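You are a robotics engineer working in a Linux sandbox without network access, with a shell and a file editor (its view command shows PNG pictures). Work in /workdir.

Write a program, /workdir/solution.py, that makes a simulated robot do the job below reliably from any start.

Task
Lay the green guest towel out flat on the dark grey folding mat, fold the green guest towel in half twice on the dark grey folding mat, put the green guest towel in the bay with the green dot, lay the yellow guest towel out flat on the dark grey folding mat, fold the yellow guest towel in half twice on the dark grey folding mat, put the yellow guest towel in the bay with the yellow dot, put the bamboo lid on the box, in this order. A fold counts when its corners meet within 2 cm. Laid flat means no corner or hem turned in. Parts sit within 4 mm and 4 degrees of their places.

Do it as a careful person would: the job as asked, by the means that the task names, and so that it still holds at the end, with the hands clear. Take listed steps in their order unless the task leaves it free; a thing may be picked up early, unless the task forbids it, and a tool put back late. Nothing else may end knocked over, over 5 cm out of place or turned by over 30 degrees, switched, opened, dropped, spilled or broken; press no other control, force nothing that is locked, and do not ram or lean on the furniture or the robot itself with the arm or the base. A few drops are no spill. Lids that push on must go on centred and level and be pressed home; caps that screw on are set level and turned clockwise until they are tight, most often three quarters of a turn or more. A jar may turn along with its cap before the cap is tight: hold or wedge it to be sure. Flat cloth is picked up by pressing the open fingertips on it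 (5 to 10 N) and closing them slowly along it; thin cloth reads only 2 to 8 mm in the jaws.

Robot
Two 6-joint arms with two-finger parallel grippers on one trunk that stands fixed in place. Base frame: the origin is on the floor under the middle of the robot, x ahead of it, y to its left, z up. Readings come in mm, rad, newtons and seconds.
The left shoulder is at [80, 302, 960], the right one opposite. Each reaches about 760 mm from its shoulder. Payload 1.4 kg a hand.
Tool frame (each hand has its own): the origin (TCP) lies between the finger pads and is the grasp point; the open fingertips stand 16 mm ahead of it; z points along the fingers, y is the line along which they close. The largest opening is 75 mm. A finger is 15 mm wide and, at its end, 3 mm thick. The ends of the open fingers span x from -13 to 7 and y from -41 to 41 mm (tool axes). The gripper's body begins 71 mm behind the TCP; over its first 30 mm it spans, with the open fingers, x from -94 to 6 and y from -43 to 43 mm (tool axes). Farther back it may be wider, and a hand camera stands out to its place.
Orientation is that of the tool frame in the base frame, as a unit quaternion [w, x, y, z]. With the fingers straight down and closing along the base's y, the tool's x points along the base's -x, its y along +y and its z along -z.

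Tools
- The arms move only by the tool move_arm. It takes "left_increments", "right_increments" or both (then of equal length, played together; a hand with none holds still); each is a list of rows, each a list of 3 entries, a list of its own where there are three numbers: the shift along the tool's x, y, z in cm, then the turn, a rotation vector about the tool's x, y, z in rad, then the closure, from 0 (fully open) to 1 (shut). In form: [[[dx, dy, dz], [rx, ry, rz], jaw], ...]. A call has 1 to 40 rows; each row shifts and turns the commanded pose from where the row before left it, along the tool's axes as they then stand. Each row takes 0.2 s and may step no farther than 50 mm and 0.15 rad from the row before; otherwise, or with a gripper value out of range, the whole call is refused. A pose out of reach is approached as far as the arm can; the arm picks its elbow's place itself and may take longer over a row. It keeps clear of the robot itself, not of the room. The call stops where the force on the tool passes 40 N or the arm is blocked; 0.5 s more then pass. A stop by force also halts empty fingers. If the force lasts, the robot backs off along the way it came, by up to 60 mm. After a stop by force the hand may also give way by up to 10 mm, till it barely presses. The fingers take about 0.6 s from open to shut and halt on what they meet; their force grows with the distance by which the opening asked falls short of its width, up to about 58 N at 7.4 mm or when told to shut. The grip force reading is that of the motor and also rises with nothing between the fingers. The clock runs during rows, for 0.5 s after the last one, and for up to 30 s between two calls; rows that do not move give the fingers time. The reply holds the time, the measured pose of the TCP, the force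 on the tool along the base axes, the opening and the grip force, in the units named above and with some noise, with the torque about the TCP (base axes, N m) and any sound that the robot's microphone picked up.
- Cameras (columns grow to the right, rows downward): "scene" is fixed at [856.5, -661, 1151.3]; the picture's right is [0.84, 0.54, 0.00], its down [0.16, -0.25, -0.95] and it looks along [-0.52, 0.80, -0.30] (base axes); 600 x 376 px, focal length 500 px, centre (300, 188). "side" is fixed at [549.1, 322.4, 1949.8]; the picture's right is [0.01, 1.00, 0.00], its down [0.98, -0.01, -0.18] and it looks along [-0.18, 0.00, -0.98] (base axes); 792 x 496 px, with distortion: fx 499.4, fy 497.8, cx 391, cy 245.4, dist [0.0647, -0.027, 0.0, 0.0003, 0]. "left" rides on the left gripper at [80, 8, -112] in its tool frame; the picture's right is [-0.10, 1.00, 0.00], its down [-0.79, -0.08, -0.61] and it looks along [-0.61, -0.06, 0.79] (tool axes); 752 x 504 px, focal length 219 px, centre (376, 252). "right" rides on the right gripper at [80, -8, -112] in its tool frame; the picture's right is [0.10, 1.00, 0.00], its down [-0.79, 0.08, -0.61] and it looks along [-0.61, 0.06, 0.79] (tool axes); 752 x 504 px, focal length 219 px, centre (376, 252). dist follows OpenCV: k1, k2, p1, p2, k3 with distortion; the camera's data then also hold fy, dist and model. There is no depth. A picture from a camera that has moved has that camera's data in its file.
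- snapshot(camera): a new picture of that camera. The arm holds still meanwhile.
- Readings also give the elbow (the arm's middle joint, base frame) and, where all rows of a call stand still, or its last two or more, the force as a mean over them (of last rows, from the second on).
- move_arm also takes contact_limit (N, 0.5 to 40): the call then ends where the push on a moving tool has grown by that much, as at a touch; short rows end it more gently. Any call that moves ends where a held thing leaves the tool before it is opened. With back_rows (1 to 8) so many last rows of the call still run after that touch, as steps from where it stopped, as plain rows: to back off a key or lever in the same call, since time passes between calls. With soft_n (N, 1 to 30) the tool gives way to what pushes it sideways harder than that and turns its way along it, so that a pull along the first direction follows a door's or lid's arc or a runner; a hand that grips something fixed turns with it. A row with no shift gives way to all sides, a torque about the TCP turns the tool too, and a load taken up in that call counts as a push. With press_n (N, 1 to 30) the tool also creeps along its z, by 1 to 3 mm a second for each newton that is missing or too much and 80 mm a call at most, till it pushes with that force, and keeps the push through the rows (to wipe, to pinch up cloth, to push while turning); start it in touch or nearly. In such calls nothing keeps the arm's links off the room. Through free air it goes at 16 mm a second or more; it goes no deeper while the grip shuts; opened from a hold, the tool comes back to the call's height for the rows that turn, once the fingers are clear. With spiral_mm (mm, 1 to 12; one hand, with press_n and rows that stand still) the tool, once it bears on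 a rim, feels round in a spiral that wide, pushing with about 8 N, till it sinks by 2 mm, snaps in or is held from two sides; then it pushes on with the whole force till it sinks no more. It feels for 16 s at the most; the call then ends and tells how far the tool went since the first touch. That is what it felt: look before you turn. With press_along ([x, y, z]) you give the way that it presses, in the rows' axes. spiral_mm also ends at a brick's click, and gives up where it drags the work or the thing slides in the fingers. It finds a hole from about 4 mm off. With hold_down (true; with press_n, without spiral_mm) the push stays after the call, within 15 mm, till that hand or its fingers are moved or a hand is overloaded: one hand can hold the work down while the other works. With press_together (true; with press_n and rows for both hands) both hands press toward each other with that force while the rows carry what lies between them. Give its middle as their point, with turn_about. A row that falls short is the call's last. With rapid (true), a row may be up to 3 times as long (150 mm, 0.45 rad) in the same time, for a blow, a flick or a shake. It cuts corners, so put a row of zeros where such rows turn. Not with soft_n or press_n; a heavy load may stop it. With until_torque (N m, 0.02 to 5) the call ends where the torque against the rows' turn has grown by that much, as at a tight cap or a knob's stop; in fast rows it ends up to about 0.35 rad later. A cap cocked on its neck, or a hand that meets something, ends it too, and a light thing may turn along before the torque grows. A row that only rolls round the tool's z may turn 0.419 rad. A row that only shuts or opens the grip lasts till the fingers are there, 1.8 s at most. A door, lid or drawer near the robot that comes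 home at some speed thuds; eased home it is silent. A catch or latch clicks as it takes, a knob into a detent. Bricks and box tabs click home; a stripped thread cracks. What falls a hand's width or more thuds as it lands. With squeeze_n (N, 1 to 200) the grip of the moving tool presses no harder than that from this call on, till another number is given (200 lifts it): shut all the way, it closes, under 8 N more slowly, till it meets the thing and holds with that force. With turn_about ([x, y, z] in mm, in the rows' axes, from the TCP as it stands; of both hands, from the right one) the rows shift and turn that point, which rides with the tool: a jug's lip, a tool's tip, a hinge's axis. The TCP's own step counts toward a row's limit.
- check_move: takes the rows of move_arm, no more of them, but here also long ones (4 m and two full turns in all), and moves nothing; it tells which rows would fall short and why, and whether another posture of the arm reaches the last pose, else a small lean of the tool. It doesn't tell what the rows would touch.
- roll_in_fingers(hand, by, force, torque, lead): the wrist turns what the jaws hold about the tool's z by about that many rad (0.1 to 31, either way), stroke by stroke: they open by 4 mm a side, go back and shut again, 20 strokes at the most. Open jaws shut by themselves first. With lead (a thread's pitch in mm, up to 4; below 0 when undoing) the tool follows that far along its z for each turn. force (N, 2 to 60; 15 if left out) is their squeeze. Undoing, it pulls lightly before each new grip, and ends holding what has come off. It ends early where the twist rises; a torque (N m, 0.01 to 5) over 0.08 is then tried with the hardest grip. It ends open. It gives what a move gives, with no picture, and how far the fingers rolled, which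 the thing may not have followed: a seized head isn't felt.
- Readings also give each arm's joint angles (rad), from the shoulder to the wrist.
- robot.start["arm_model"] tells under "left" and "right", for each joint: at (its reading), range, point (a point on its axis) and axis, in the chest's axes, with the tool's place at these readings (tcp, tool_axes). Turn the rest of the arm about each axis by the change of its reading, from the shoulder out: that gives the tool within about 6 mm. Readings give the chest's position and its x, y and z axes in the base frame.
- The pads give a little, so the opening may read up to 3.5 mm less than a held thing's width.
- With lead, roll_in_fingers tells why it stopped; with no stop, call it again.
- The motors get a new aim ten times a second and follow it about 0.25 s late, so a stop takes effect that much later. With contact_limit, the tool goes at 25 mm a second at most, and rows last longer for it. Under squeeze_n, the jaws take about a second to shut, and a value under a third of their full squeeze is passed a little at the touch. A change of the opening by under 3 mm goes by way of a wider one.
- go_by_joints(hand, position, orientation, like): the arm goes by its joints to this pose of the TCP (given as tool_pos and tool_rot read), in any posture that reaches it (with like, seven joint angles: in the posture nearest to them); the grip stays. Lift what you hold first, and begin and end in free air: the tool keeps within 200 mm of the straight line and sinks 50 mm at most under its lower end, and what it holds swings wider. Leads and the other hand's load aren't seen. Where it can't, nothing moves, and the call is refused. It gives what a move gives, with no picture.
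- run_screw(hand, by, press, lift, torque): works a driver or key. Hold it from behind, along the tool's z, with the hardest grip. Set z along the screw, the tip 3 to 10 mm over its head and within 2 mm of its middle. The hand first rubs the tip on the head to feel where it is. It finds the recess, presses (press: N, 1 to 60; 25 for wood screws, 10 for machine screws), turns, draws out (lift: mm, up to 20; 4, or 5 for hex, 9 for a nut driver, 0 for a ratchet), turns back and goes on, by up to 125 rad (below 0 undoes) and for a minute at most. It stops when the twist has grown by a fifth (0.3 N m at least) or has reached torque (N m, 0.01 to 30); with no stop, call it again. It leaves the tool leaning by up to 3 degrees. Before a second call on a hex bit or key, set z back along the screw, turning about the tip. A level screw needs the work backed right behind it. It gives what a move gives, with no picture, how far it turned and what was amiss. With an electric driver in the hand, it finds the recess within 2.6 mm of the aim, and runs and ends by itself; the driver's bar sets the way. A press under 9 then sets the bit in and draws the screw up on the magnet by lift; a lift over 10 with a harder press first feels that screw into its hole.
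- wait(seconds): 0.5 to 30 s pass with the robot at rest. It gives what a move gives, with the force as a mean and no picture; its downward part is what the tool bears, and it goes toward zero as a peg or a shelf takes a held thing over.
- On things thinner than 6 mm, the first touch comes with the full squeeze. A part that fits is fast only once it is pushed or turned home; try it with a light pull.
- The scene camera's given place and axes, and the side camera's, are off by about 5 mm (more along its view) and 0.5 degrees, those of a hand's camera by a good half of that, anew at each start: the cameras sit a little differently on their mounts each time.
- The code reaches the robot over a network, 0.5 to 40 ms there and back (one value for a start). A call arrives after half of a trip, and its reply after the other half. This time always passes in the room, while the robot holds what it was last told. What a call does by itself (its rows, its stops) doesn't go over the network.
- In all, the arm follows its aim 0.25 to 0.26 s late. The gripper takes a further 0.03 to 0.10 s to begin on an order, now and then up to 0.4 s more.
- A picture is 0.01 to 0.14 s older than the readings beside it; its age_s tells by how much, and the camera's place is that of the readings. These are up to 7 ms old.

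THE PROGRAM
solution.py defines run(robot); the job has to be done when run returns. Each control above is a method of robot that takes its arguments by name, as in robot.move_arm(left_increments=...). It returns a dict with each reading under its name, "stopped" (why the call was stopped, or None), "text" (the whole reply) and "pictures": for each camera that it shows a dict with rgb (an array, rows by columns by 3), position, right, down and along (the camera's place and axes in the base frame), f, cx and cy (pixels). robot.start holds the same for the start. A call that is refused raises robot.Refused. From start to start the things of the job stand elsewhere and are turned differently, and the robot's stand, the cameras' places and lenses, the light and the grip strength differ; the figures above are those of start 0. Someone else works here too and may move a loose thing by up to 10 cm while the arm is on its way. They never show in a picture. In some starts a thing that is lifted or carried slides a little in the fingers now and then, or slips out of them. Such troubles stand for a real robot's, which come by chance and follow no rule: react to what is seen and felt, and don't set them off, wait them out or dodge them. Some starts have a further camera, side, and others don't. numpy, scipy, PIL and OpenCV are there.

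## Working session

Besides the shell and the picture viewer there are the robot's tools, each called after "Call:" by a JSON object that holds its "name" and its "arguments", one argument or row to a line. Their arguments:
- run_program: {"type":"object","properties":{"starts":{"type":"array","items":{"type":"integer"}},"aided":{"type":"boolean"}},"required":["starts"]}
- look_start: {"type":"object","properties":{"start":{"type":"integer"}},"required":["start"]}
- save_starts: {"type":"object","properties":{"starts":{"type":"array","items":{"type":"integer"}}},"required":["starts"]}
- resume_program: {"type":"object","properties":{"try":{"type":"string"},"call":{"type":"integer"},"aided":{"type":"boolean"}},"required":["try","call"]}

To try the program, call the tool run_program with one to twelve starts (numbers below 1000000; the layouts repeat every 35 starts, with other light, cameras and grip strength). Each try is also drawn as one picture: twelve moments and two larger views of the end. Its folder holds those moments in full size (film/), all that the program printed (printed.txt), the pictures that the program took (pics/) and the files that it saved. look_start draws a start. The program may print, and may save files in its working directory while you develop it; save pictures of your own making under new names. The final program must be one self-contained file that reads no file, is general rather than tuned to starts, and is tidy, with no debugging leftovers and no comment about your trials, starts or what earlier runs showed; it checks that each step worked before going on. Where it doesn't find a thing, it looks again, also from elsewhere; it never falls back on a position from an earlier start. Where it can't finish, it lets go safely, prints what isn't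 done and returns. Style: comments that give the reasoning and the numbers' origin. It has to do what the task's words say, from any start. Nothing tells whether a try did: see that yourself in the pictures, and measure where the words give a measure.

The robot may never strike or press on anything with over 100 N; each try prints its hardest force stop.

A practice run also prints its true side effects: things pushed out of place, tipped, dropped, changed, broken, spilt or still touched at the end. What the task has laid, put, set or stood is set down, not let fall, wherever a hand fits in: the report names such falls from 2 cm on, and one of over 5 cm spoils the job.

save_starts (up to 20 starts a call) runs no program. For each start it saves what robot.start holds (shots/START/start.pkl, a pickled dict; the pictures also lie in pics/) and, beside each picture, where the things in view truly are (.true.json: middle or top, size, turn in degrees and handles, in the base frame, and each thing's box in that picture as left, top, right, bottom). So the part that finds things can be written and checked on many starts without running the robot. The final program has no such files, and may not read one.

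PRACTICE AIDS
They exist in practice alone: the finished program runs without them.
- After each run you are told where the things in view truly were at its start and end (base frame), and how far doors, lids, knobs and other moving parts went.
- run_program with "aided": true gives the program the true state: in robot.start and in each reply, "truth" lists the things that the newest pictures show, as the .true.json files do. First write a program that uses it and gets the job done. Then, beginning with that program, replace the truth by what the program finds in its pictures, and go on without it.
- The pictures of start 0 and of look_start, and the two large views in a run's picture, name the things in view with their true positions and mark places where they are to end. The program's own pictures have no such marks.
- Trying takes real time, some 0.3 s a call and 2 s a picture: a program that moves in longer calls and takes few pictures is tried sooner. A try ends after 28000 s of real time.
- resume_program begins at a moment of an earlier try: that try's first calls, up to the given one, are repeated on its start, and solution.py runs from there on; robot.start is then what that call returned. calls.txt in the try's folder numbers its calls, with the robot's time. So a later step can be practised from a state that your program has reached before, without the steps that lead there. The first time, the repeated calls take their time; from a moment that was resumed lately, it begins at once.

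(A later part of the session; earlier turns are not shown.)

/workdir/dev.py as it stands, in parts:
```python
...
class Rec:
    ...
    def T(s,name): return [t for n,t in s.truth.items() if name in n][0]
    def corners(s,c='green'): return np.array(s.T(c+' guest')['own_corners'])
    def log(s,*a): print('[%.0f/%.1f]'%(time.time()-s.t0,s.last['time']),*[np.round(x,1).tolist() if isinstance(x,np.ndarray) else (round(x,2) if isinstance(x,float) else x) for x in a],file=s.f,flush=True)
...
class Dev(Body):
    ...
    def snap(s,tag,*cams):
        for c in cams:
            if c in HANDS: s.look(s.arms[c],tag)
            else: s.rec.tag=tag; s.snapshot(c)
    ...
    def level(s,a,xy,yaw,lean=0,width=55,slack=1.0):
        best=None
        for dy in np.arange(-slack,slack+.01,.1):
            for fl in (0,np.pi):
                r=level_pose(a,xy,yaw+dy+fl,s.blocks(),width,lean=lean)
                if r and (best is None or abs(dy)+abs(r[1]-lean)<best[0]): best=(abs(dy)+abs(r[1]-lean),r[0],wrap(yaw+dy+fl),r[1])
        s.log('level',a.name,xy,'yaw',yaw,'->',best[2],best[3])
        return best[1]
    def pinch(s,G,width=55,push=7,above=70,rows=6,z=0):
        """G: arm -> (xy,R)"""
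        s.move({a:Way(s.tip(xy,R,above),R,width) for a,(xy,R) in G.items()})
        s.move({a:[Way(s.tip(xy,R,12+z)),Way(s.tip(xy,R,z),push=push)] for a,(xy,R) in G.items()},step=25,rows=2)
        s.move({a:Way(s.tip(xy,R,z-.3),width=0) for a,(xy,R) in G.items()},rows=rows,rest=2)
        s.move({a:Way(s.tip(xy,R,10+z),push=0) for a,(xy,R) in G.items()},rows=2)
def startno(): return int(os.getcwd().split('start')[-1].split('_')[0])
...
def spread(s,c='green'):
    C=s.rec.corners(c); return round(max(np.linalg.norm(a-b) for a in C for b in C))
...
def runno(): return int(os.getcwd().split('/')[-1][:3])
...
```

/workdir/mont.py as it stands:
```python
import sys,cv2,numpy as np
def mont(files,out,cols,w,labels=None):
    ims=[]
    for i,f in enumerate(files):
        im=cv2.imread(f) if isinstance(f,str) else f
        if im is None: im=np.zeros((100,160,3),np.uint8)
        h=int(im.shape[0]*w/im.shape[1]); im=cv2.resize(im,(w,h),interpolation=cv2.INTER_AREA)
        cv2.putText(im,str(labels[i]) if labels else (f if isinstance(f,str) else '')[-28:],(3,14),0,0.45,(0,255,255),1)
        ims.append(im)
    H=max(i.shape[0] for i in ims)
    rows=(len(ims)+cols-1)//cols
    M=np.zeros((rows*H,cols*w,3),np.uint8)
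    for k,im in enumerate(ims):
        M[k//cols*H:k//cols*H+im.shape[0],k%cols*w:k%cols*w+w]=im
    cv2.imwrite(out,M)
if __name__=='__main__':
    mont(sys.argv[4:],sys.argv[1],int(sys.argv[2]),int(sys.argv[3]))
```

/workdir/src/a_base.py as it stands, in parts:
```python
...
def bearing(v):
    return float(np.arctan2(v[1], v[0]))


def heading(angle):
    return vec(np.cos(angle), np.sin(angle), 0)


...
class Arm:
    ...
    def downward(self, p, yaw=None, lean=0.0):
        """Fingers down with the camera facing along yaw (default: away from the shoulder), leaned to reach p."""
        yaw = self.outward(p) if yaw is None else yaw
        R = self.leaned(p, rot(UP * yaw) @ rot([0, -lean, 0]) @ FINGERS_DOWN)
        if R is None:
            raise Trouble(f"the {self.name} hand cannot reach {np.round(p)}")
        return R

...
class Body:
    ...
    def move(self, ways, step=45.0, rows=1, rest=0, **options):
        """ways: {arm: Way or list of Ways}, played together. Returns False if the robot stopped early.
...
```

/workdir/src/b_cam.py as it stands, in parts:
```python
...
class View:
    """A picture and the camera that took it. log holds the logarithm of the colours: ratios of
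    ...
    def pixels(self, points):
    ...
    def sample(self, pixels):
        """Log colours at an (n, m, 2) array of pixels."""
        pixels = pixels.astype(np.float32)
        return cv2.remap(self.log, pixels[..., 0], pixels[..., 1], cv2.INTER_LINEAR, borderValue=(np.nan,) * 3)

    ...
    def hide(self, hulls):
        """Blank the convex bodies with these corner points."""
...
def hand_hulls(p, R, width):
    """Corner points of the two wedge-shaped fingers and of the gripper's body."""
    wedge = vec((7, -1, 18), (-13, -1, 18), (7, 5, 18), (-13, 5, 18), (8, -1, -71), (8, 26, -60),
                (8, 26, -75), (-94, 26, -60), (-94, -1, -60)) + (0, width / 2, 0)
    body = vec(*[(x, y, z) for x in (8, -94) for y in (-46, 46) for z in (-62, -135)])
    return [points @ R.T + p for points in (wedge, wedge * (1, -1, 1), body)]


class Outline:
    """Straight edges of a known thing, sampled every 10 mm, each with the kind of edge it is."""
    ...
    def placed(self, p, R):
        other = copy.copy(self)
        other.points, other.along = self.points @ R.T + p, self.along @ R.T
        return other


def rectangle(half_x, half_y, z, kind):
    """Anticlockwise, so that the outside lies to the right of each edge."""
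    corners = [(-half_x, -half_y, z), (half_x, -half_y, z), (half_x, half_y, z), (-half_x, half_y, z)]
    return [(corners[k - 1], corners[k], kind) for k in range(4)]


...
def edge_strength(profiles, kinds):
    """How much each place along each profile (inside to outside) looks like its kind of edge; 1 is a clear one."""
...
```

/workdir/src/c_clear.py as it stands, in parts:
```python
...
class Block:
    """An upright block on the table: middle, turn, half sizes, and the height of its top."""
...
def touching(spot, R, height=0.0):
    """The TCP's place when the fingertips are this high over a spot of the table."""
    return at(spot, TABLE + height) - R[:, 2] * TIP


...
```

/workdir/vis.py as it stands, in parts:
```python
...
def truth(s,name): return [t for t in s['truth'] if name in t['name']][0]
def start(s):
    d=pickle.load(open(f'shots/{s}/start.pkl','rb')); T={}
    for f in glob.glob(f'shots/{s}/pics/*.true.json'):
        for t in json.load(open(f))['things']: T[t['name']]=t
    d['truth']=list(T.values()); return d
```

```bash
cd /workdir; cat runs/01[34]_start2/log.txt | cut -c1-200; cat > show.py <<'EOF'
import sys,glob,re,cv2
from mont import mont
n=sys.argv[1]
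if n=='last': n=sorted(glob.glob('runs/*'))[-1][5:8]
fs=[f for run in sorted(glob.glob('runs/'+n+('' if 'start' in n else '*'))) for f in sorted(glob.glob(run+'/s[0-9]*.png')) if re.search(sys.argv[4] if len(sys.argv)>4 else '.',f.split('/')[-1]) and '_cal_' not in f]
def im(f):
    a=cv2.imread(f)
    if len(sys.argv)>5 and ('left' in f or 'right' in f): a=a[0:330,156:596]
    return cv2.convertScaleAbs(a,alpha=1.35)
mont([im(f) for f in fs],'view/a.png',int(sys.argv[2]),int(sys.argv[3]),[f[5:9]+f.split('start')[-1][:-4] for f in fs])
EOF
python show.py '01[34]' 5 360 'left' crop
```

```text
[0/78.6] level left [511.8, 117.9, 744.0] yaw -0.15 -> -0.15 -0.0
[30/86.7]    truth green [[460, 229, 743], [437, 23, 747], [445, 23, 743], [473, 230, 743]] 0.4 785.0
[45/90.3]    truth green [[420, 223, 772], [423, 175, 763], [433, 179, 761], [437, 204, 757]] 0.13 898.0
[61/93.5] tip [462.8, 38.8, 761.4] 35
[61/93.5]    truth green [[404, 143, 743], [417, 116, 744], [430, 129, 745], [425, 150, 743]] 0.26 791.0
[74/96.3]    truth green [[417, 227, 773], [425, 189, 762], [436, 191, 759], [438, 205, 756]] 0.11 897.0
[90/99.6] tip [462.8, 48.0, 762.2] 33
[90/99.6]    truth green [[410, 156, 743], [424, 149, 743], [437, 157, 747], [440, 167, 752]] 0.27 797.0
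[104/102.7]    truth green [[426, 262, 776], [427, 217, 763], [437, 219, 761], [441, 230, 759]] 0.12 899.0
[122/106.2] tip [466.0, 42.8, 763.0] 32
[122/106.2]    truth green [[409, 149, 744], [422, 144, 743], [434, 153, 747], [438, 161, 752]] 0.26 795.0
[134/110.1]    truth green [[408, 149, 743], [422, 144, 743], [434, 153, 747], [438, 161, 752]] 0.28 773.0
[134/110.1] 34
[0/78.6] level left [492.1, 121.0, 744.0] yaw -0.15 -> -0.15 -0.0
[26/86.6]    truth green [[450, 224, 743], [429, 30, 747], [436, 29, 743], [464, 227, 743]] 0.41 782.0
[40/90.3]    truth green [[410, 214, 784], [418, 187, 771], [426, 191, 768], [433, 204, 764]] 0.11 901.0
[56/93.4] tip [442.8, 43.0, 761.1] 30
[56/93.4]    truth green [[394, 139, 743], [410, 124, 744], [422, 129, 748], [414, 144, 743]] 0.25 790.0
[69/96.4]    truth green [[406, 225, 782], [412, 195, 768], [423, 195, 765], [429, 200, 760]] 0.11 897.0
[88/99.6] tip [441.9, 50.0, 762.8] 29
[88/99.6]    truth green [[401, 151, 743], [410, 135, 744], [424, 135, 748], [426, 159, 743]] 0.26 796.0
[104/102.7]    truth green [[411, 247, 785], [414, 222, 774], [428, 223, 770], [433, 230, 764]] 0.12 902.0
[123/106.3] tip [443.7, 45.6, 759.6] 32
[123/106.3]    truth green [[405, 146, 743], [413, 141, 744], [429, 149, 746], [433, 159, 750]] 0.26 789.0
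[139/110.8]    truth green [[404, 148, 743], [413, 142, 744], [430, 151, 746], [434, 161, 750]] 0.28 772.0
[139/110.8] 33
```

View /workdir/view/a.png

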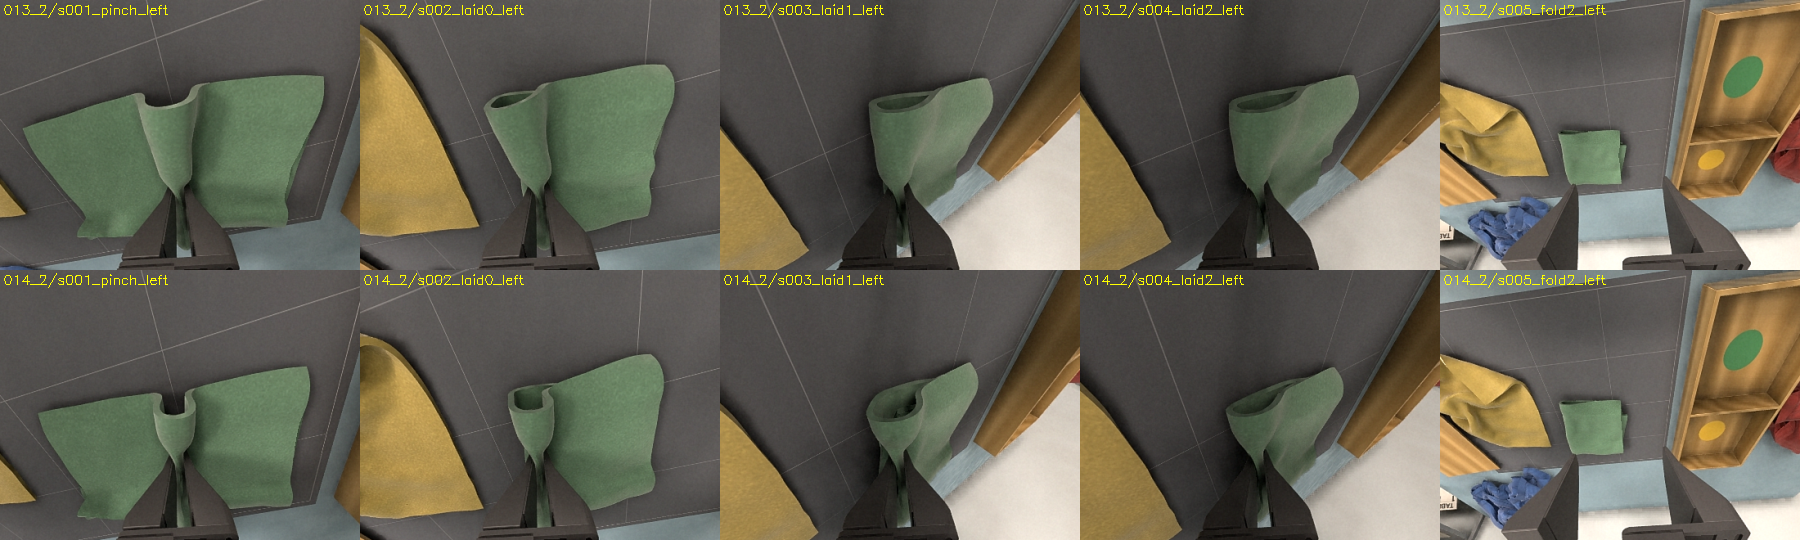

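```bash
cd /workdir; tail -3 runs/013_start2/calls.txt
cat >> dev.py <<'EOF'
def rel(s,n,c='green',tag=''):
    C=s.rec.corners(c); e=np.cross(UP,n); D=C-C.mean(0); t=s.rec.T(c+' guest')
    s.log('  ',tag,'rel n',np.round(D@n).astype(int),'e',np.round(D@e).astype(int),'z',C[:,2].astype(int)-740,'spread',s.spread(c),'mid',np.array(t['centre']).astype(int),t['lies_open'],t['top_z'])
Dev.rel=rel
EOF
cat > solution.py <<'EOF'
import sys,re; sys.path.insert(0,'/workdir')
from dev import *
def run(robot):
    d=Dev(robot,'013_start%d'%startno()); L,Rt=d.left,d.right; d.rec.quiet=True
    n=heading(-.15); e=np.cross(UP,n); m=vec(*d.rec.T('green guest')['centre']); X=vec(1,0,0); Y=vec(0,1,0)
    bay=vec(*d.rec.T('green dot')['top']); k=runno()
    d.rel(n)
    if k in(15,16):
        yaw=bearing(n) if k==15 else bearing(-e)
        p=m+e*8-n*5
        R=d.level(L,p,yaw,lean=.0,slack=0); G={L:(p,R)}
        d.pinch(G,width=75,push=9); d.snap('pinch','left'); d.rel(n); d.log(L.width)
        d.move({L:Way(touching(p,R,130))},step=25,rest=1); d.snap('hang','left','scene'); d.rel(n)
        R=rot(UP*.15)@R
        d.move({L:[Way(touching(bay,R,130),R),Way(touching(bay,R,60))]},step=35)
        d.move({L:[Way(touching(bay,R,20)),Way(touching(bay,R,10),push=2)]},step=15,rest=1); d.snap('down','left'); d.rel(X)
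        d.move({L:Way(width=75)},rest=1); d.rel(X)
        d.move({L:Way(touching(bay,R,120),push=0)})
    else:
        p=m-e*32-n*5
        R=d.level(L,p,bearing(n),lean=.0,slack=0); G={L:(p,R)}
        d.pinch(G,width=70,push=8); d.snap('pinch','left'); d.rel(n); d.log(L.width)
        d.move({L:Way(touching(p,R,180))},step=25,rest=1); d.snap('hang','left','scene'); d.rel(n)
        R=rot(UP*.15)@R
        def W(u,z,roll=0):
            Q=rot(X*roll)@R
            return Way(touching(bay+Y*u,Q,z+6),Q)
        d.move({L:[W(55,180),W(55,115)]},step=35,rest=1); d.rel(X)
        d.move({L:[W(35,90,.2),W(-5,55,.4),W(-35,25,.4)]},step=20,rest=1); d.snap('down','left'); d.rel(X)
        d.move({L:Way(width=35)},rest=1); d.rel(X)
        d.move({L:Way(L.goal[0]-L.goal[1][:,2]*80)})
    p=at(bay,900)-X*40
    d.move({L:Way(p,L.downward(p,0,.1),OPEN)},rest=1); d.snap('end','left'); d.rel(X)
EOF
```

```text
71 110.1 s move_arm
72 110.2 s snapshot
73 110.3 s snapshot
```

Call:
{"name": "resume_program", "arguments": {
  "try": "013_start2",
  "call": 71,
  "aided": true
}}

```text
start 2: the program crashed; ended at 110 s after 0 calls; force stops 0; side effects: none; picture: runs/015_start2/film.png
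truly, at the start (base frame, mm): green guest towel middle [463.0, 152.0, 756.0], its own corners [[463.0, 207.0, 743.0], [392.0, 158.0, 743.0], [470.0, 22.0, 747.0], [580.0, 229.0, 777.0]], 44% lying open; dark grey folding mat top [415.0, 5.0, 740.0], turned -90.0 degrees; bay with the green dot top [335.0, 365.0, 746.0], turned -90.0 degrees; yellow guest towel middle [385.0, -138.0, 754.0], its own corners [[426.0, -129.0, 743.0], [338.0, -201.0, 743.0], [366.0, -108.0, 772.0], [508.0, -44.0, 743.0]], 49% lying open; bay with the yellow dot top [505.0, 365.0, 746.0], turned -90.0 degrees; bamboo lid middle [404.0, -323.0, 758.0], turned -85.0 degrees; bamboo towel box middle [420.0, 365.0, 767.0], turned -90.0 degrees
truly, at the end (base frame, mm): green guest towel middle [470.0, 81.0, 753.0], its own corners [[408.0, 149.0, 743.0], [422.0, 144.0, 743.0], [434.0, 153.0, 747.0], [438.0, 161.0, 752.0]], 28% lying open; dark grey folding mat top [415.0, 5.0, 740.0], turned -90.0 degrees; yellow guest towel middle [385.0, -138.0, 754.0], its own corners [[426.0, -129.0, 743.0], [338.0, -201.0, 743.0], [366.0, -108.0, 772.0], [508.0, -44.0, 743.0]], 49% lying open; bamboo lid middle [404.0, -323.0, 758.0], turned -85.0 degrees; bamboo towel box middle [420.0, 365.0, 767.0], turned -90.0 degrees
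Traceback (most recent call last):
  File "solution.py", line 6, in run
    bay=vec(*d.rec.T('green dot')['top']); k=runno()
             ~~~~~~~^^^^^^^^^^^^^
  File "/workdir/dev.py", line 13, in T
    def T(s,name): return [t for n,t in s.truth.items() if name in n][0]
                          ~~~~~~~~~~~~~~~~~~~~~~~~~~~~~~~~~~~~~~~~~~~^^^
IndexError: list index out of range
```

Call:
{"name": "resume_program", "arguments": {
  "try": "013_start2",
  "call": 71,
  "aided": true
}}

```text
start 2: the program ran to its end; ended at 134 s after 16 calls; force stops 0; side effects: none; picture: runs/016_start2/film.png
truly, at the start (base frame, mm): green guest towel middle [463.0, 152.0, 756.0], its own corners [[463.0, 207.0, 743.0], [392.0, 158.0, 743.0], [470.0, 22.0, 747.0], [580.0, 229.0, 777.0]], 44% lying open; dark grey folding mat top [415.0, 5.0, 740.0], turned -90.0 degrees; bay with the green dot top [335.0, 365.0, 746.0], turned -90.0 degrees; yellow guest towel middle [385.0, -138.0, 754.0], its own corners [[426.0, -129.0, 743.0], [338.0, -201.0, 743.0], [366.0, -108.0, 772.0], [508.0, -44.0, 743.0]], 49% lying open; bay with the yellow dot top [505.0, 365.0, 746.0], turned -90.0 degrees; bamboo lid middle [404.0, -323.0, 758.0], turned -85.0 degrees; bamboo towel box middle [420.0, 365.0, 767.0], turned -90.0 degrees
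truly, at the end (base frame, mm): green guest towel middle [348.0, 360.0, 764.0], its own corners [[302.0, 426.0, 749.0], [326.0, 420.0, 749.0], [326.0, 426.0, 756.0], [328.0, 435.0, 765.0]], 24% lying open; dark grey folding mat top [415.0, 5.0, 740.0], turned -90.0 degrees; bay with the green dot top [335.0, 365.0, 746.0], turned -90.0 degrees; yellow guest towel middle [385.0, -138.0, 754.0], its own corners [[426.0, -129.0, 743.0], [338.0, -201.0, 743.0], [366.0, -108.0, 772.0], [508.0, -44.0, 743.0]], 49% lying open; bay with the yellow dot top [505.0, 365.0, 746.0], turned -90.0 degrees; bamboo lid middle [404.0, -323.0, 758.0], turned -85.0 degrees; bamboo towel box middle [420.0, 365.0, 767.0], turned -90.0 degrees; red t-shirt middle [430.0, 628.0, 770.0], its own corners (two of the hem, then the upper outer ends) [[383.0, 793.0, 750.0], [447.0, 708.0, 810.0], [558.0, 671.0, 751.0], [331.0, 721.0, 782.0]], the middle of its top edge [493.0, 478.0, 752.0], 19% lying open
```

Call:
{"name": "resume_program", "arguments": {
  "try": "013_start2",
  "call": 71,
  "aided": true
}}

```text
start 2: the program ran to its end; ended at 136 s after 15 calls; force stops 0; side effects: none; picture: runs/017_start2/film.png
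truly, at the start (base frame, mm): green guest towel middle [463.0, 152.0, 756.0], its own corners [[463.0, 207.0, 743.0], [392.0, 158.0, 743.0], [470.0, 22.0, 747.0], [580.0, 229.0, 777.0]], 44% lying open; dark grey folding mat top [415.0, 5.0, 740.0], turned -90.0 degrees; bay with the green dot top [335.0, 365.0, 746.0], turned -90.0 degrees; yellow guest towel middle [385.0, -138.0, 754.0], its own corners [[426.0, -129.0, 743.0], [338.0, -201.0, 743.0], [366.0, -108.0, 772.0], [508.0, -44.0, 743.0]], 49% lying open; bay with the yellow dot top [505.0, 365.0, 746.0], turned -90.0 degrees; bamboo lid middle [404.0, -323.0, 758.0], turned -85.0 degrees; bamboo towel box middle [420.0, 365.0, 767.0], turned -90.0 degrees
truly, at the end (base frame, mm): green guest towel middle [341.0, 345.0, 760.0], its own corners [[266.0, 394.0, 749.0], [276.0, 396.0, 750.0], [288.0, 406.0, 754.0], [296.0, 415.0, 764.0]], 28% lying open; dark grey folding mat top [415.0, 5.0, 740.0], turned -90.0 degrees; bay with the green dot top [335.0, 365.0, 746.0], turned -90.0 degrees; yellow guest towel middle [385.0, -138.0, 754.0], its own corners [[426.0, -129.0, 743.0], [338.0, -201.0, 743.0], [366.0, -108.0, 772.0], [508.0, -44.0, 743.0]], 49% lying open; bay with the yellow dot top [505.0, 365.0, 746.0], turned -90.0 degrees; bamboo lid middle [404.0, -323.0, 758.0], turned -85.0 degrees; bamboo towel box middle [420.0, 365.0, 767.0], turned -90.0 degrees; red t-shirt middle [430.0, 628.0, 770.0], its own corners (two of the hem, then the upper outer ends) [[383.0, 793.0, 750.0], [447.0, 708.0, 810.0], [558.0, 671.0, 751.0], [331.0, 721.0, 782.0]], the middle of its top edge [493.0, 478.0, 752.0], 19% lying open
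```

```bash
cd /workdir; cat runs/01[567]_start2/log.txt | cut -c1-200; python show.py '01[567]' 5 360 '.' crop
```

```text
[0/110.1]     rel n [-17, -2, 8, 11] e [-5, -8, 3, 11] z [3, 3, 7, 12] spread 34 mid [470, 81, 753] 0.28 773.0
[0/110.1] level left [466.3, 89.7, 753.0] yaw -1.72 -> -1.72 -0.0
[42/120.2]     rel n [-16, -5, 12, 9] e [-3, -7, 2, 8] z [3, 3, 11, 21] spread 33 mid [470, 82, 757] 0.19 790.0
[42/120.2] 14.6
[57/122.1]     rel n [-13, 9, 5, 0] e [-2, -6, 1, 7] z [105, 86, 119, 132] spread 49 mid [465, 84, 858] 0.16 899.0
[79/126.6]     rel n [-16, 3, 6, 6] e [-2, -5, 0, 6] z [9, 9, 18, 29] spread 31 mid [341, 357, 763] 0.18 795.0
[89/128.9] #12 L 2 [341, 367, 784] F [-0.8, 0.0, 0.8] w 74.7 0.1 left hand out of reach, approached as far as the arm can: row 1 (row 1: the arm can't take that pose from this posture; short by 0.0 mm
[93/129.8]     rel n [-16, 3, 5, 9] e [-1, -6, -1, 8] z [9, 9, 17, 28] spread 33 mid [349, 360, 763] 0.24 796.0
[100/134.3]     rel n [-18, 6, 6, 8] e [-1, -7, -1, 8] z [9, 9, 16, 25] spread 32 mid [348, 360, 764] 0.24 795.0
[0/110.1]     rel n [-17, -2, 8, 11] e [-5, -8, 3, 11] z [3, 3, 7, 12] spread 34 mid [470, 81, 753] 0.28 773.0
[0/110.1] level left [460.3, 50.1, 753.0] yaw -0.15 -> -0.15 -0.0
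[49/123.7]     rel n [-16, -2, 8, 10] e [-7, -8, 4, 11] z [3, 3, 9, 15] spread 34 mid [469, 81, 757] 0.21 792.0
[49/123.7] 14.6
[67/126.1]     rel n [-14, -3, 5, 12] e [19, -10, -9, 0] z [123, 101, 100, 97] spread 41 mid [467, 61, 899] 0.13 954.0
[85/129.9]     rel n [-12, -6, 4, 14] e [22, -15, -13, 5] z [71, 49, 47, 58] spread 45 mid [343, 425, 844] 0.12 897.0
[99/132.2]     rel n [-15, -6, 6, 14] e [-10, -6, 4, 13] z [9, 10, 14, 25] spread 40 mid [341, 346, 767] 0.21 805.0
[104/133.3]     rel n [-16, -6, 6, 14] e [-9, -7, 4, 12] z [9, 10, 14, 24] spread 40 mid [341, 349, 763] 0.24 797.0
[112/135.8]     rel n [-16, -6, 6, 14] e [-9, -7, 3, 12] z [9, 10, 14, 24] spread 40 mid [341, 345, 760] 0.28 786.0
```

View /workdir/view/a.png

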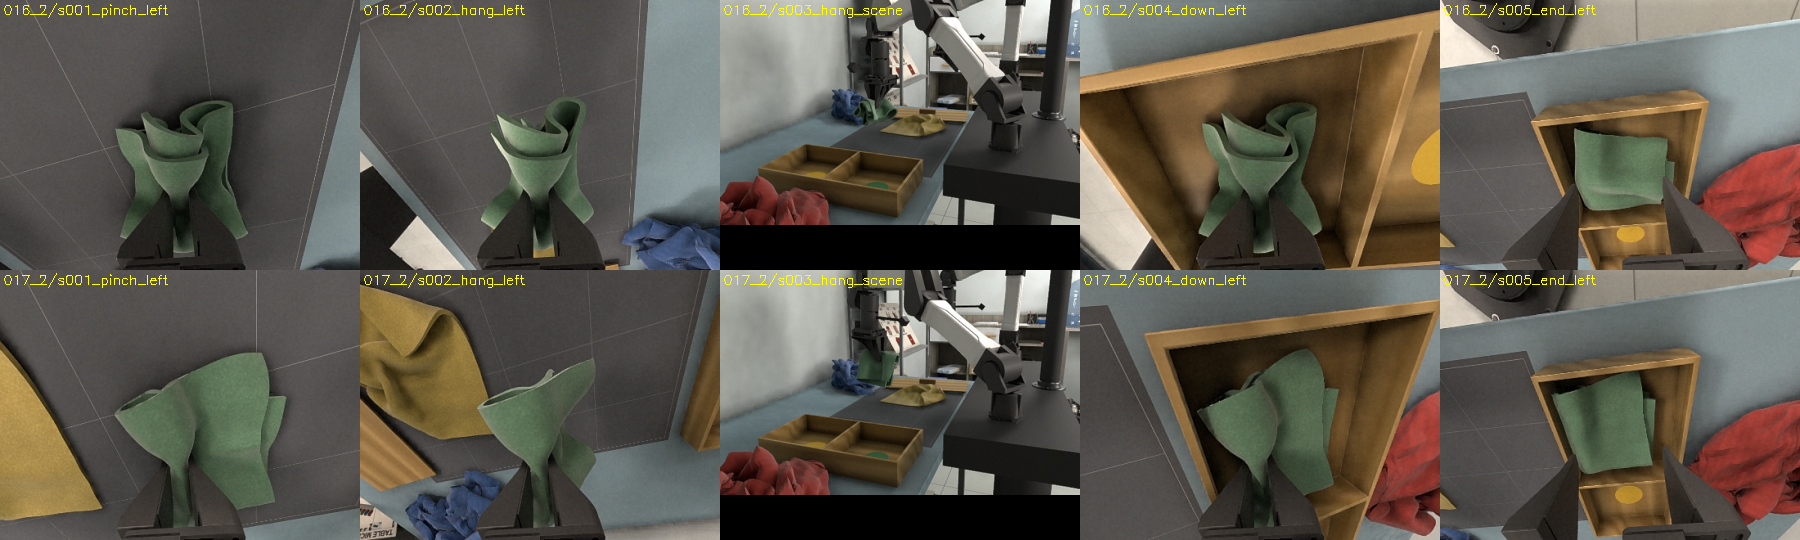

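```bash
cd /workdir; cat > src/d_find.py <<'EOF'


# ---------------------------------------------------------------------------------------------
# Finding things
# ---------------------------------------------------------------------------------------------

class Map:
    """A square-celled grid on a level plane; rows run along the block's x, columns along its y."""

    def __init__(self, block, cell):
        self.block, self.cell = block, cell
        x, y = (np.arange(-half, half + cell / 2, cell) for half in block.half)
        self.points = at(block.p, block.top) + x[:, None, None] * block.R[:, 0] + y[:, None] * block.R[:, 1]

    def colours(self, view):
        return view.sample(view.pixels(self.points))

    def place(self, cells):
        """Base-frame points of (row, column) pairs."""
        return self.points[0, 0] + self.cell * np.asarray(cells, float) @ self.block.R[:, :2].T

    def cells(self, points):
        return (points - self.points[0, 0]) @ self.block.R[:, :2] / self.cell

    def read(self, image, points):
        return ndimage.map_coordinates(image, np.moveaxis(self.cells(points), -1, 0), order=1, mode="nearest")


def shifted(image, offset):
    """The image as seen from offset (rows, columns) further on."""
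    return cv2.warpAffine(image, vec((1, 0, -offset[1]), (0, 1, -offset[0])), image.shape[1::-1], borderValue=(np.nan,) * 3)


def find_mat(views):
    """The mat's rough pose, and how much of its border supports it (mm).

    A hand camera's place is not yet known to better than 25 mm on the table, so each edge may be that far off.
    """
    grid = Map(Block(vec(500, 50), 0, (500, 800), TABLE), 4.0)
    count = 24
    evidence = np.zeros((count,) + grid.points.shape[:2], np.float32)
    for view in views:
        colours = cv2.blur(grid.colours(view), (2, 2))
        for k in range(count):
            step = heading(2 * np.pi * k / count)[:2]
            profiles = np.stack([shifted(colours, step * t) for t in range(-4, 5)], 2).reshape(-1, 9, 3)
            strength = edge_strength(profiles, np.full(len(profiles), MAT_EDGE)).reshape(colours.shape[:2])
            along = [shifted(np.minimum(strength, 1).astype(np.float32), step[::-1] * (t, -t)) for t in range(-5, 6)]
            straight = np.nan_to_num(np.mean(along, 0)) ** 2
            evidence[k] += cv2.GaussianBlur(cv2.dilate(straight, np.ones((7, 7))), (0, 0), 2.5)
    evidence = np.sqrt(evidence)
    best = 0, None
    for yaw in np.radians(np.arange(-75, 76, 1.5)):
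        outline = Outline(rectangle(*MAT, 0, MAT_EDGE)).placed(np.zeros(3), rot(UP * yaw))
        score = 0
        for point, along in zip(outline.points[1::3], outline.along[1::3]):
            facing = round(bearing(np.cross(along, UP)) * count / (2 * np.pi)) % count
            score = score + 30 * np.nan_to_num(shifted(evidence[facing], np.rint(point[:2] / grid.cell)))
        if score.max() > best[0]:
            best = score.max(), Block(grid.points.reshape(-1, 3)[score.argmax()], yaw, MAT, TABLE)
    return best[::-1]
EOF
cat > t_mat.py <<'EOF'
from dev import *
import vis,sys
def one(s):
    d=vis.start(s); V=[]
    for c,P in d['pictures'].items():
        if c=='side' and len(sys.argv)>1: continue
        v=View(P)
        if c in HANDS: a=Arm(c,d); v.hide(hand_hulls(*a.reading,a.width))
        V.append(v)
    t=time.time(); m,sc=find_mat(V); T=vis.truth(d,'folding mat')
    return (s,np.round(m.p[:2]-T['top'][:2]).astype(int).tolist(),round(np.degrees(bearing(m.R[:,0]))-T['yaw']-90,1),int(sc),round(time.time()-t,1))
from multiprocessing import Pool
cv2.setNumThreads(1)
with Pool(2) as p: print(*p.map(one,list(range(0,35))),sep=' ')
EOF
time python t_mat.py noside
```

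```text
multiprocessing.pool.RemoteTraceback: 
"""
Traceback (most recent call last):
  File "/workdir/t_mat.py", line 11, in one
    return (s,np.round(m.p[:2]-T['top'][:2]).astype(int).tolist(),round(np.degrees(bearing(m.R[:,0]))-T['yaw']-90,1),int(sc),round(time.time()-t,1))
                       ^^^
AttributeError: 'NoneType' object has no attribute 'p'
"""

The above exception was the direct cause of the following exception:

Traceback (most recent call last):
  File "/workdir/t_mat.py", line 14, in <module>
    with Pool(2) as p: print(*p.map(one,list(range(0,35))),sep=' ')
                              ~~~~~^^^^^^^^^^^^^^^^^^^^^^^
AttributeError: 'NoneType' object has no attribute 'p'

real	1m58.076s
user	3m27.013s
sys	0m1.269s
```

```bash
cd /workdir; cat > t1.py <<'EOF'
from dev import *
import vis,sys
from mont import mont
ims=[]
for s in (1,2,5,0):
    d=vis.start(s)
    for c,P in d['pictures'].items():
        v=View(P)
        if c in HANDS: a=Arm(c,d); v.hide(hand_hulls(*a.reading,a.width))
        grid = Map(Block(vec(500, 50), 0, (500, 800), TABLE), 4.0)
        col=grid.colours(v); print(s,c,np.isnan(col).mean().round(2),col.shape,col.dtype,end=' | ')
        ims.append(np.clip(np.nan_to_num(np.exp(col))*1.4,0,255).astype(np.uint8)[::-1,::-1,::-1].copy())
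mont(ims,'view/a.png',4,401)
print(shifted(col,vec(1.,0))[100,200],col[101,200])
EOF
python t1.py
```

```text
1 scene 0.3 (251, 401, 3) float32 | 1 right 0.53 (251, 401, 3) float32 | 1 left 0.5 (251, 401, 3) float32 | 1 side 0.1 (251, 401, 3) float32 | 2 scene 0.25 (251, 401, 3) float32 | 2 right 0.53 (251, 401, 3) float32 | 2 left 0.53 (251, 401, 3) float32 | 2 side 0.33 (251, 401, 3) float32 | 5 scene 0.29 (251, 401, 3) float32 | 5 right 0.54 (251, 401, 3) float32 | 5 left 0.54 (251, 401, 3) float32 | 5 side 0.17 (251, 401, 3) float32 | 0 scene 0.4 (251, 401, 3) float32 | 0 right 0.58 (251, 401, 3) float32 | 0 left 0.52 (251, 401, 3) float32 | 0 side 0.2 (251, 401, 3) float32 | [4.725417  4.7516713 4.7413783] [4.725417  4.7516713 4.7413783]
```

View /workdir/view/a.png

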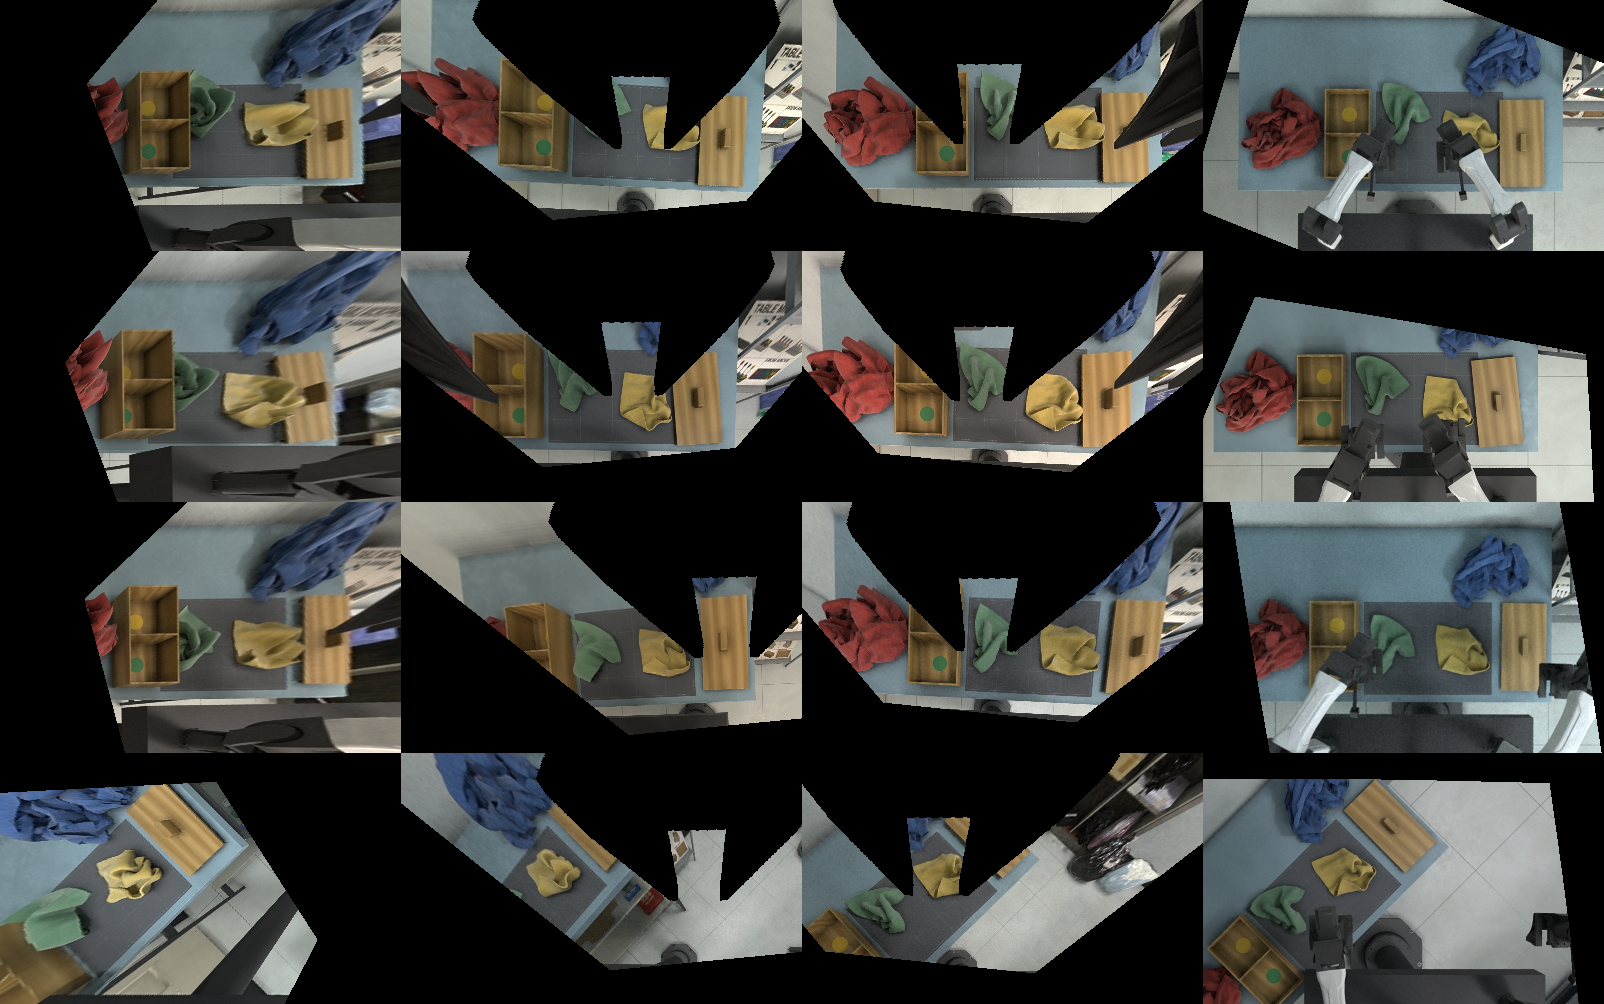

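```bash
cd /workdir; cat > t1.py <<'EOF'
from dev import *
import vis,sys
out={}
for s in list(range(1,45)):
    d=vis.start(s); T=vis.truth(d,'folding mat')
    if abs(T['yaw']+90)>5: continue
    m=vec(*T['top'])
    for c,P in d['pictures'].items():
        v=View(P)
        if c in HANDS: a=Arm(c,d); v.hide(hand_hulls(*a.reading,a.width))
        def med(p,h,z):
            col=Map(Block(p,0,h,z),4.).colours(v).reshape(-1,3); col=col[~np.isnan(col[:,0])]
            return np.median(col,0) if len(col)>30 else np.full(3,np.nan)
        M=med(m+vec(-110,20,0),(50,60),740)
        for k,(p,h,z) in dict(mat=(m+vec(-110,20,0),(50,60),740),table=(m+vec(270,100,0),(40,150),740),green=(vis.truth(d,'green guest')['centre'],(20,20),755),yellow=(vis.truth(d,'yellow guest')['centre'],(30,30),755),lid=(vis.truth(d,'lid')['centre'],(120,50),758),box=(vec(*vis.truth(d,'towel box')['centre']),(150,50),770)).items():
            x=med(p,h,z); 
            out.setdefault((k,'hand' if c in HANDS else c),[]).append([x.mean(),x[1]-x[0],x[2]-x[0],*( (x-M).mean(),(x-M)[1]-(x-M)[0],(x-M)[2]-(x-M)[0])])
np.set_printoptions(suppress=True,precision=2,linewidth=200)
print('light G-R B-R | relative to mat ; percentiles 3,50,97')
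for k in sorted(out):
    if k[1]=='side': continue
    a=np.array(out[k]); print(k,*[np.nanpercentile(a[:,j],[3,50,97]) for j in range(6)])
EOF
python t1.py
```

```text
light G-R B-R | relative to mat ; percentiles 3,50,97
('box', 'hand') [3.62 3.95 4.2 ] [-0.28 -0.17 -0.07] [-0.9  -0.71 -0.56] [-0.39 -0.15  0.19] [-0.31 -0.2  -0.12] [-0.95 -0.76 -0.64]
('box', 'scene') [3.47 3.83 4.22] [-0.25 -0.17 -0.1 ] [-0.84 -0.69 -0.52] [-0.64 -0.25  0.02] [-0.25 -0.2  -0.15] [-0.84 -0.76 -0.62]
('green', 'hand') [3.57 4.06 4.33] [0.18 0.24 0.31] [-0.06  0.04  0.11] [-0.4  -0.01  0.43] [0.18 0.22 0.26] [-0.06 -0.02  0.02]
('green', 'scene') [3.17 3.53 4.18] [-0.26  0.26  0.34] [-0.92 -0.01  0.13] [-0.93 -0.52 -0.04] [-0.31  0.23  0.27] [-1.   -0.05  0.  ]
('lid', 'hand') [4.17 4.47 4.75] [-0.26 -0.21 -0.13] [-0.74 -0.65 -0.55] [0.3  0.4  0.64] [-0.25 -0.23 -0.19] [-0.76 -0.7  -0.62]
('lid', 'scene') [4.31 4.57 4.85] [-0.23 -0.16 -0.09] [-0.68 -0.54 -0.37] [0.29 0.47 0.7 ] [-0.24 -0.2  -0.15] [-0.75 -0.59 -0.44]
('mat', 'hand') [3.71 4.07 4.34] [-0.02  0.03  0.08] [-0.04  0.05  0.12] [0. 0. 0.] [0. 0. 0.] [0. 0. 0.]
('mat', 'scene') [3.72 4.09 4.4 ] [-0.03  0.04  0.11] [-0.06  0.05  0.17] [0. 0. 0.] [0. 0. 0.] [0. 0. 0.]
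('table', 'hand') [4.26 4.57 4.77] [0.11 0.16 0.21] [0.11 0.21 0.28] [0.32 0.49 0.76] [0.12 0.13 0.14] [0.14 0.16 0.19]
('table', 'scene') [4.41 4.6  4.82] [0.09 0.16 0.23] [0.1  0.21 0.3 ] [0.35 0.51 0.73] [0.1  0.13 0.14] [0.12 0.15 0.17]
('yellow', 'hand') [4.05 4.29 4.64] [-0.2  -0.14 -0.08] [-0.87 -0.73 -0.55] [-0.07  0.25  0.58] [-0.2  -0.17 -0.15] [-0.9  -0.77 -0.64]
('yellow', 'scene') [3.82 4.26 4.56] [-0.2  -0.13 -0.06] [-0.87 -0.67 -0.51] [-0.26  0.16  0.49] [-0.2  -0.16 -0.14] [-0.91 -0.72 -0.58]
```

```bash
cd /workdir; python - <<'EOF'
s=open('src/d_find.py').read()
s=s[:s.index('def shifted')]
s+='''def ramp(values, low, high):
    """0 up to low, 1 from high on; low may be the greater."""
    return np.clip((values - low) / (high - low), 0, 1)


def tints(colours):
    """Lightness, and how much greener and bluer than red. Against the mat, the table is (0.5, 0.13, 0.16),
    the green towel (0, 0.22, 0), the yellow one (0.25, -0.17, -0.77) and bamboo (0.4, -0.23, -0.7)."""
    return colours.mean(-1), colours[..., 1] - colours[..., 0], colours[..., 2] - colours[..., 0]


def best_rectangle(grid, inside, around, half, yaws, band=25.0):
    """The rectangle that gathers the most of inside within it and of around in a band round it."""
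    reach = int((np.hypot(*half) + band) / grid.cell) + 1
    cells = np.mgrid[-reach:reach + 1, -reach:reach + 1].transpose(1, 2, 0) * grid.cell
    best = -np.inf, None, None
    for yaw in yaws:
        beyond = (np.abs(cells @ (grid.block.R.T @ rot(UP * yaw))[:2, :2]) - half).max(2)
        within = ramp(beyond, grid.cell / 2, -grid.cell / 2)
        score = sum(cv2.filter2D(np.float32(image), -1, np.float32(weights), borderType=cv2.BORDER_CONSTANT)
                    for image, weights in ((inside, within), (around, (beyond < band) - within))) / within.sum()
        if score.max() > best[0]:
            best = float(score.max()), grid.points.reshape(-1, 3)[score.argmax()], yaw
    return best


def find_mat(views):
    """The mat's rough pose: a dark grey rectangle, with towels on it and the blue table or bamboo round it."""
    grid = Map(Block(vec(450, 50), 0, (550, 850), TABLE), 5.0)
    inside, around = [], []
    for view in views:
        light, greener, bluer = tints(cv2.blur(grid.colours(view), (2, 2)))
        warm = ramp(bluer, -0.2, -0.4)
        green = ramp(greener - bluer, 0.08, 0.16) * ramp(greener, 0.05, 0.15)
        table = ramp(greener + bluer, 0.15, 0.3) * ramp(light, 4.0, 4.3) * (1 - green) * (bluer < 0.45)
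        grey = ramp(np.abs(greener + bluer - 0.08), 0.25, 0.12) * ramp(light, 4.55, 4.35) * (1 - green)
        inside.append(1.5 * (grey + green) + 0.8 * warm - 1.5 * table - 0.5)
        around.append(2 * table + 1.5 * warm - grey - green - 0.5)
    seen = np.maximum(np.isfinite(inside).sum(0), 1)
    score, middle, yaw = best_rectangle(grid, np.nansum(inside, 0) / seen, np.nansum(around, 0) / seen, MAT,
                                        np.radians(np.arange(-75, 76, 1.5)))
    return Block(middle, yaw, MAT, TABLE), score
'''
open('src/d_find.py','w').write(s)
EOF
sed -i 's/int(sc)/round(sc,2)/; s/,round(time.time()-t,1))/)/; s/range(0,35)/range(0,45)/' t_mat.py; time python t_mat.py noside
```

```text
(0, [-531, -1168], np.float64(-120.0), 0.0) (1, [-390, -505], np.float64(-1.5), 0.43) (2, [0, -45], np.float64(-1.5), 0.7) (3, [-310, -630], np.float64(60.0), 0.26) (4, [-10, -150], np.float64(-1.5), 0.49) (5, [20, -50], np.float64(1.5), 0.69) (6, [10, -80], np.float64(-1.5), 0.86) (7, [-5, -35], np.float64(1.5), 0.84) (8, [15, -40], np.float64(-1.5), 0.85) (9, [15, 35], np.float64(1.5), 0.79) (10, [-5, -20], np.float64(-3.0), 0.67) (11, [-35, 140], np.float64(0.0), 0.49) (12, [5, -115], np.float64(1.5), 0.81) (13, [0, 25], np.float64(-1.5), 0.81) (14, [-335, -550], np.float64(-10.5), 0.5) (15, [-25, 170], np.float64(0.0), 0.44) (16, [10, -55], np.float64(0.0), 0.9) (17, [0, 15], np.float64(-1.5), 0.84) (18, [20, -35], np.float64(-1.5), 0.67) (19, [-5, -55], np.float64(-1.5), 0.86) (20, [-615, -705], np.float64(-75.0), 0.0) (21, [5, 350], np.float64(-3.0), 0.29) (22, [15, -85], np.float64(-1.5), 0.78) (23, [-5, -85], np.float64(-1.5), 0.87) (24, [-5, -70], np.float64(-1.5), 0.91) (25, [0, -55], np.float64(-1.5), 0.84) (26, [-400, -340], np.float64(-1.5), 0.53) (27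, [25, -195], np.float64(1.5), 0.59) (28, [5, 130], np.float64(-1.5), 0.58) (29, [0, -25], np.float64(-1.5), 0.62) (30, [0, -30], np.float64(-1.5), 0.92) (31, [-30, 115], np.float64(-1.5), 0.49) (32, [-5, -25], np.float64(-1.5), 0.93) (33, [0, 0], np.float64(-1.5), 0.82) (34, [-565, -755], np.float64(-75.0), 0.0) (35, [-531, -1168], np.float64(-120.0), 0.0) (36, [-565, -705], np.float64(-75.0), 0.0) (37, [-515, -805], np.float64(-75.0), 0.0) (38, [5, -30], np.float64(-1.5), 0.63) (39, [-5, -20], np.float64(-1.5), 0.69) (40, [5, -95], np.float64(-1.5), 0.83) (41, [-10, -55], np.float64(-1.5), 0.86) (42, [-5, -5], np.float64(-1.5), 0.9) (43, [5, -10], np.float64(1.5), 0.87) (44, [10, -5], np.float64(1.5), 0.81)
real	0m39.096s
user	1m7.384s
sys	0m0.354s
```

```bash
cd /workdir; cat > t1.py <<'EOF'
from dev import *
import vis,sys
from mont import mont
ims=[]
grid = Map(Block(vec(450, 50), 0, (550, 850), TABLE), 5.0)
for s in (1,20,34,12):
    d=vis.start(s)
    for c,P in d['pictures'].items():
        if c=='side': continue
        v=View(P)
        if c in HANDS: a=Arm(c,d); v.hide(hand_hulls(*a.reading,a.width))
        col=grid.colours(v)
        light, greener, bluer = tints(cv2.blur(col, (2, 2)))
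        warm = ramp(bluer, -0.2, -0.4)
        green = ramp(greener - bluer, 0.08, 0.16) * ramp(greener, 0.05, 0.15)
        table = ramp(greener + bluer, 0.15, 0.3) * ramp(light, 4.0, 4.3) * (1 - green) * (bluer < 0.45)
        grey = ramp(np.abs(greener + bluer - 0.08), 0.25, 0.12) * ramp(light, 4.55, 4.35) * (1 - green)
        ims.append(np.clip(np.nan_to_num(np.exp(col))*1.4,0,255).astype(np.uint8)[::-1,::-1,::-1].copy())
        ims.append((np.nan_to_num(np.dstack([table,grey+green*.6,warm]),nan=.3).clip(0,1)*255).astype(np.uint8)[::-1,::-1].copy())
mont(ims,'view/a.png',6,280)
EOF
python t1.py
```

```text
(no output)
```

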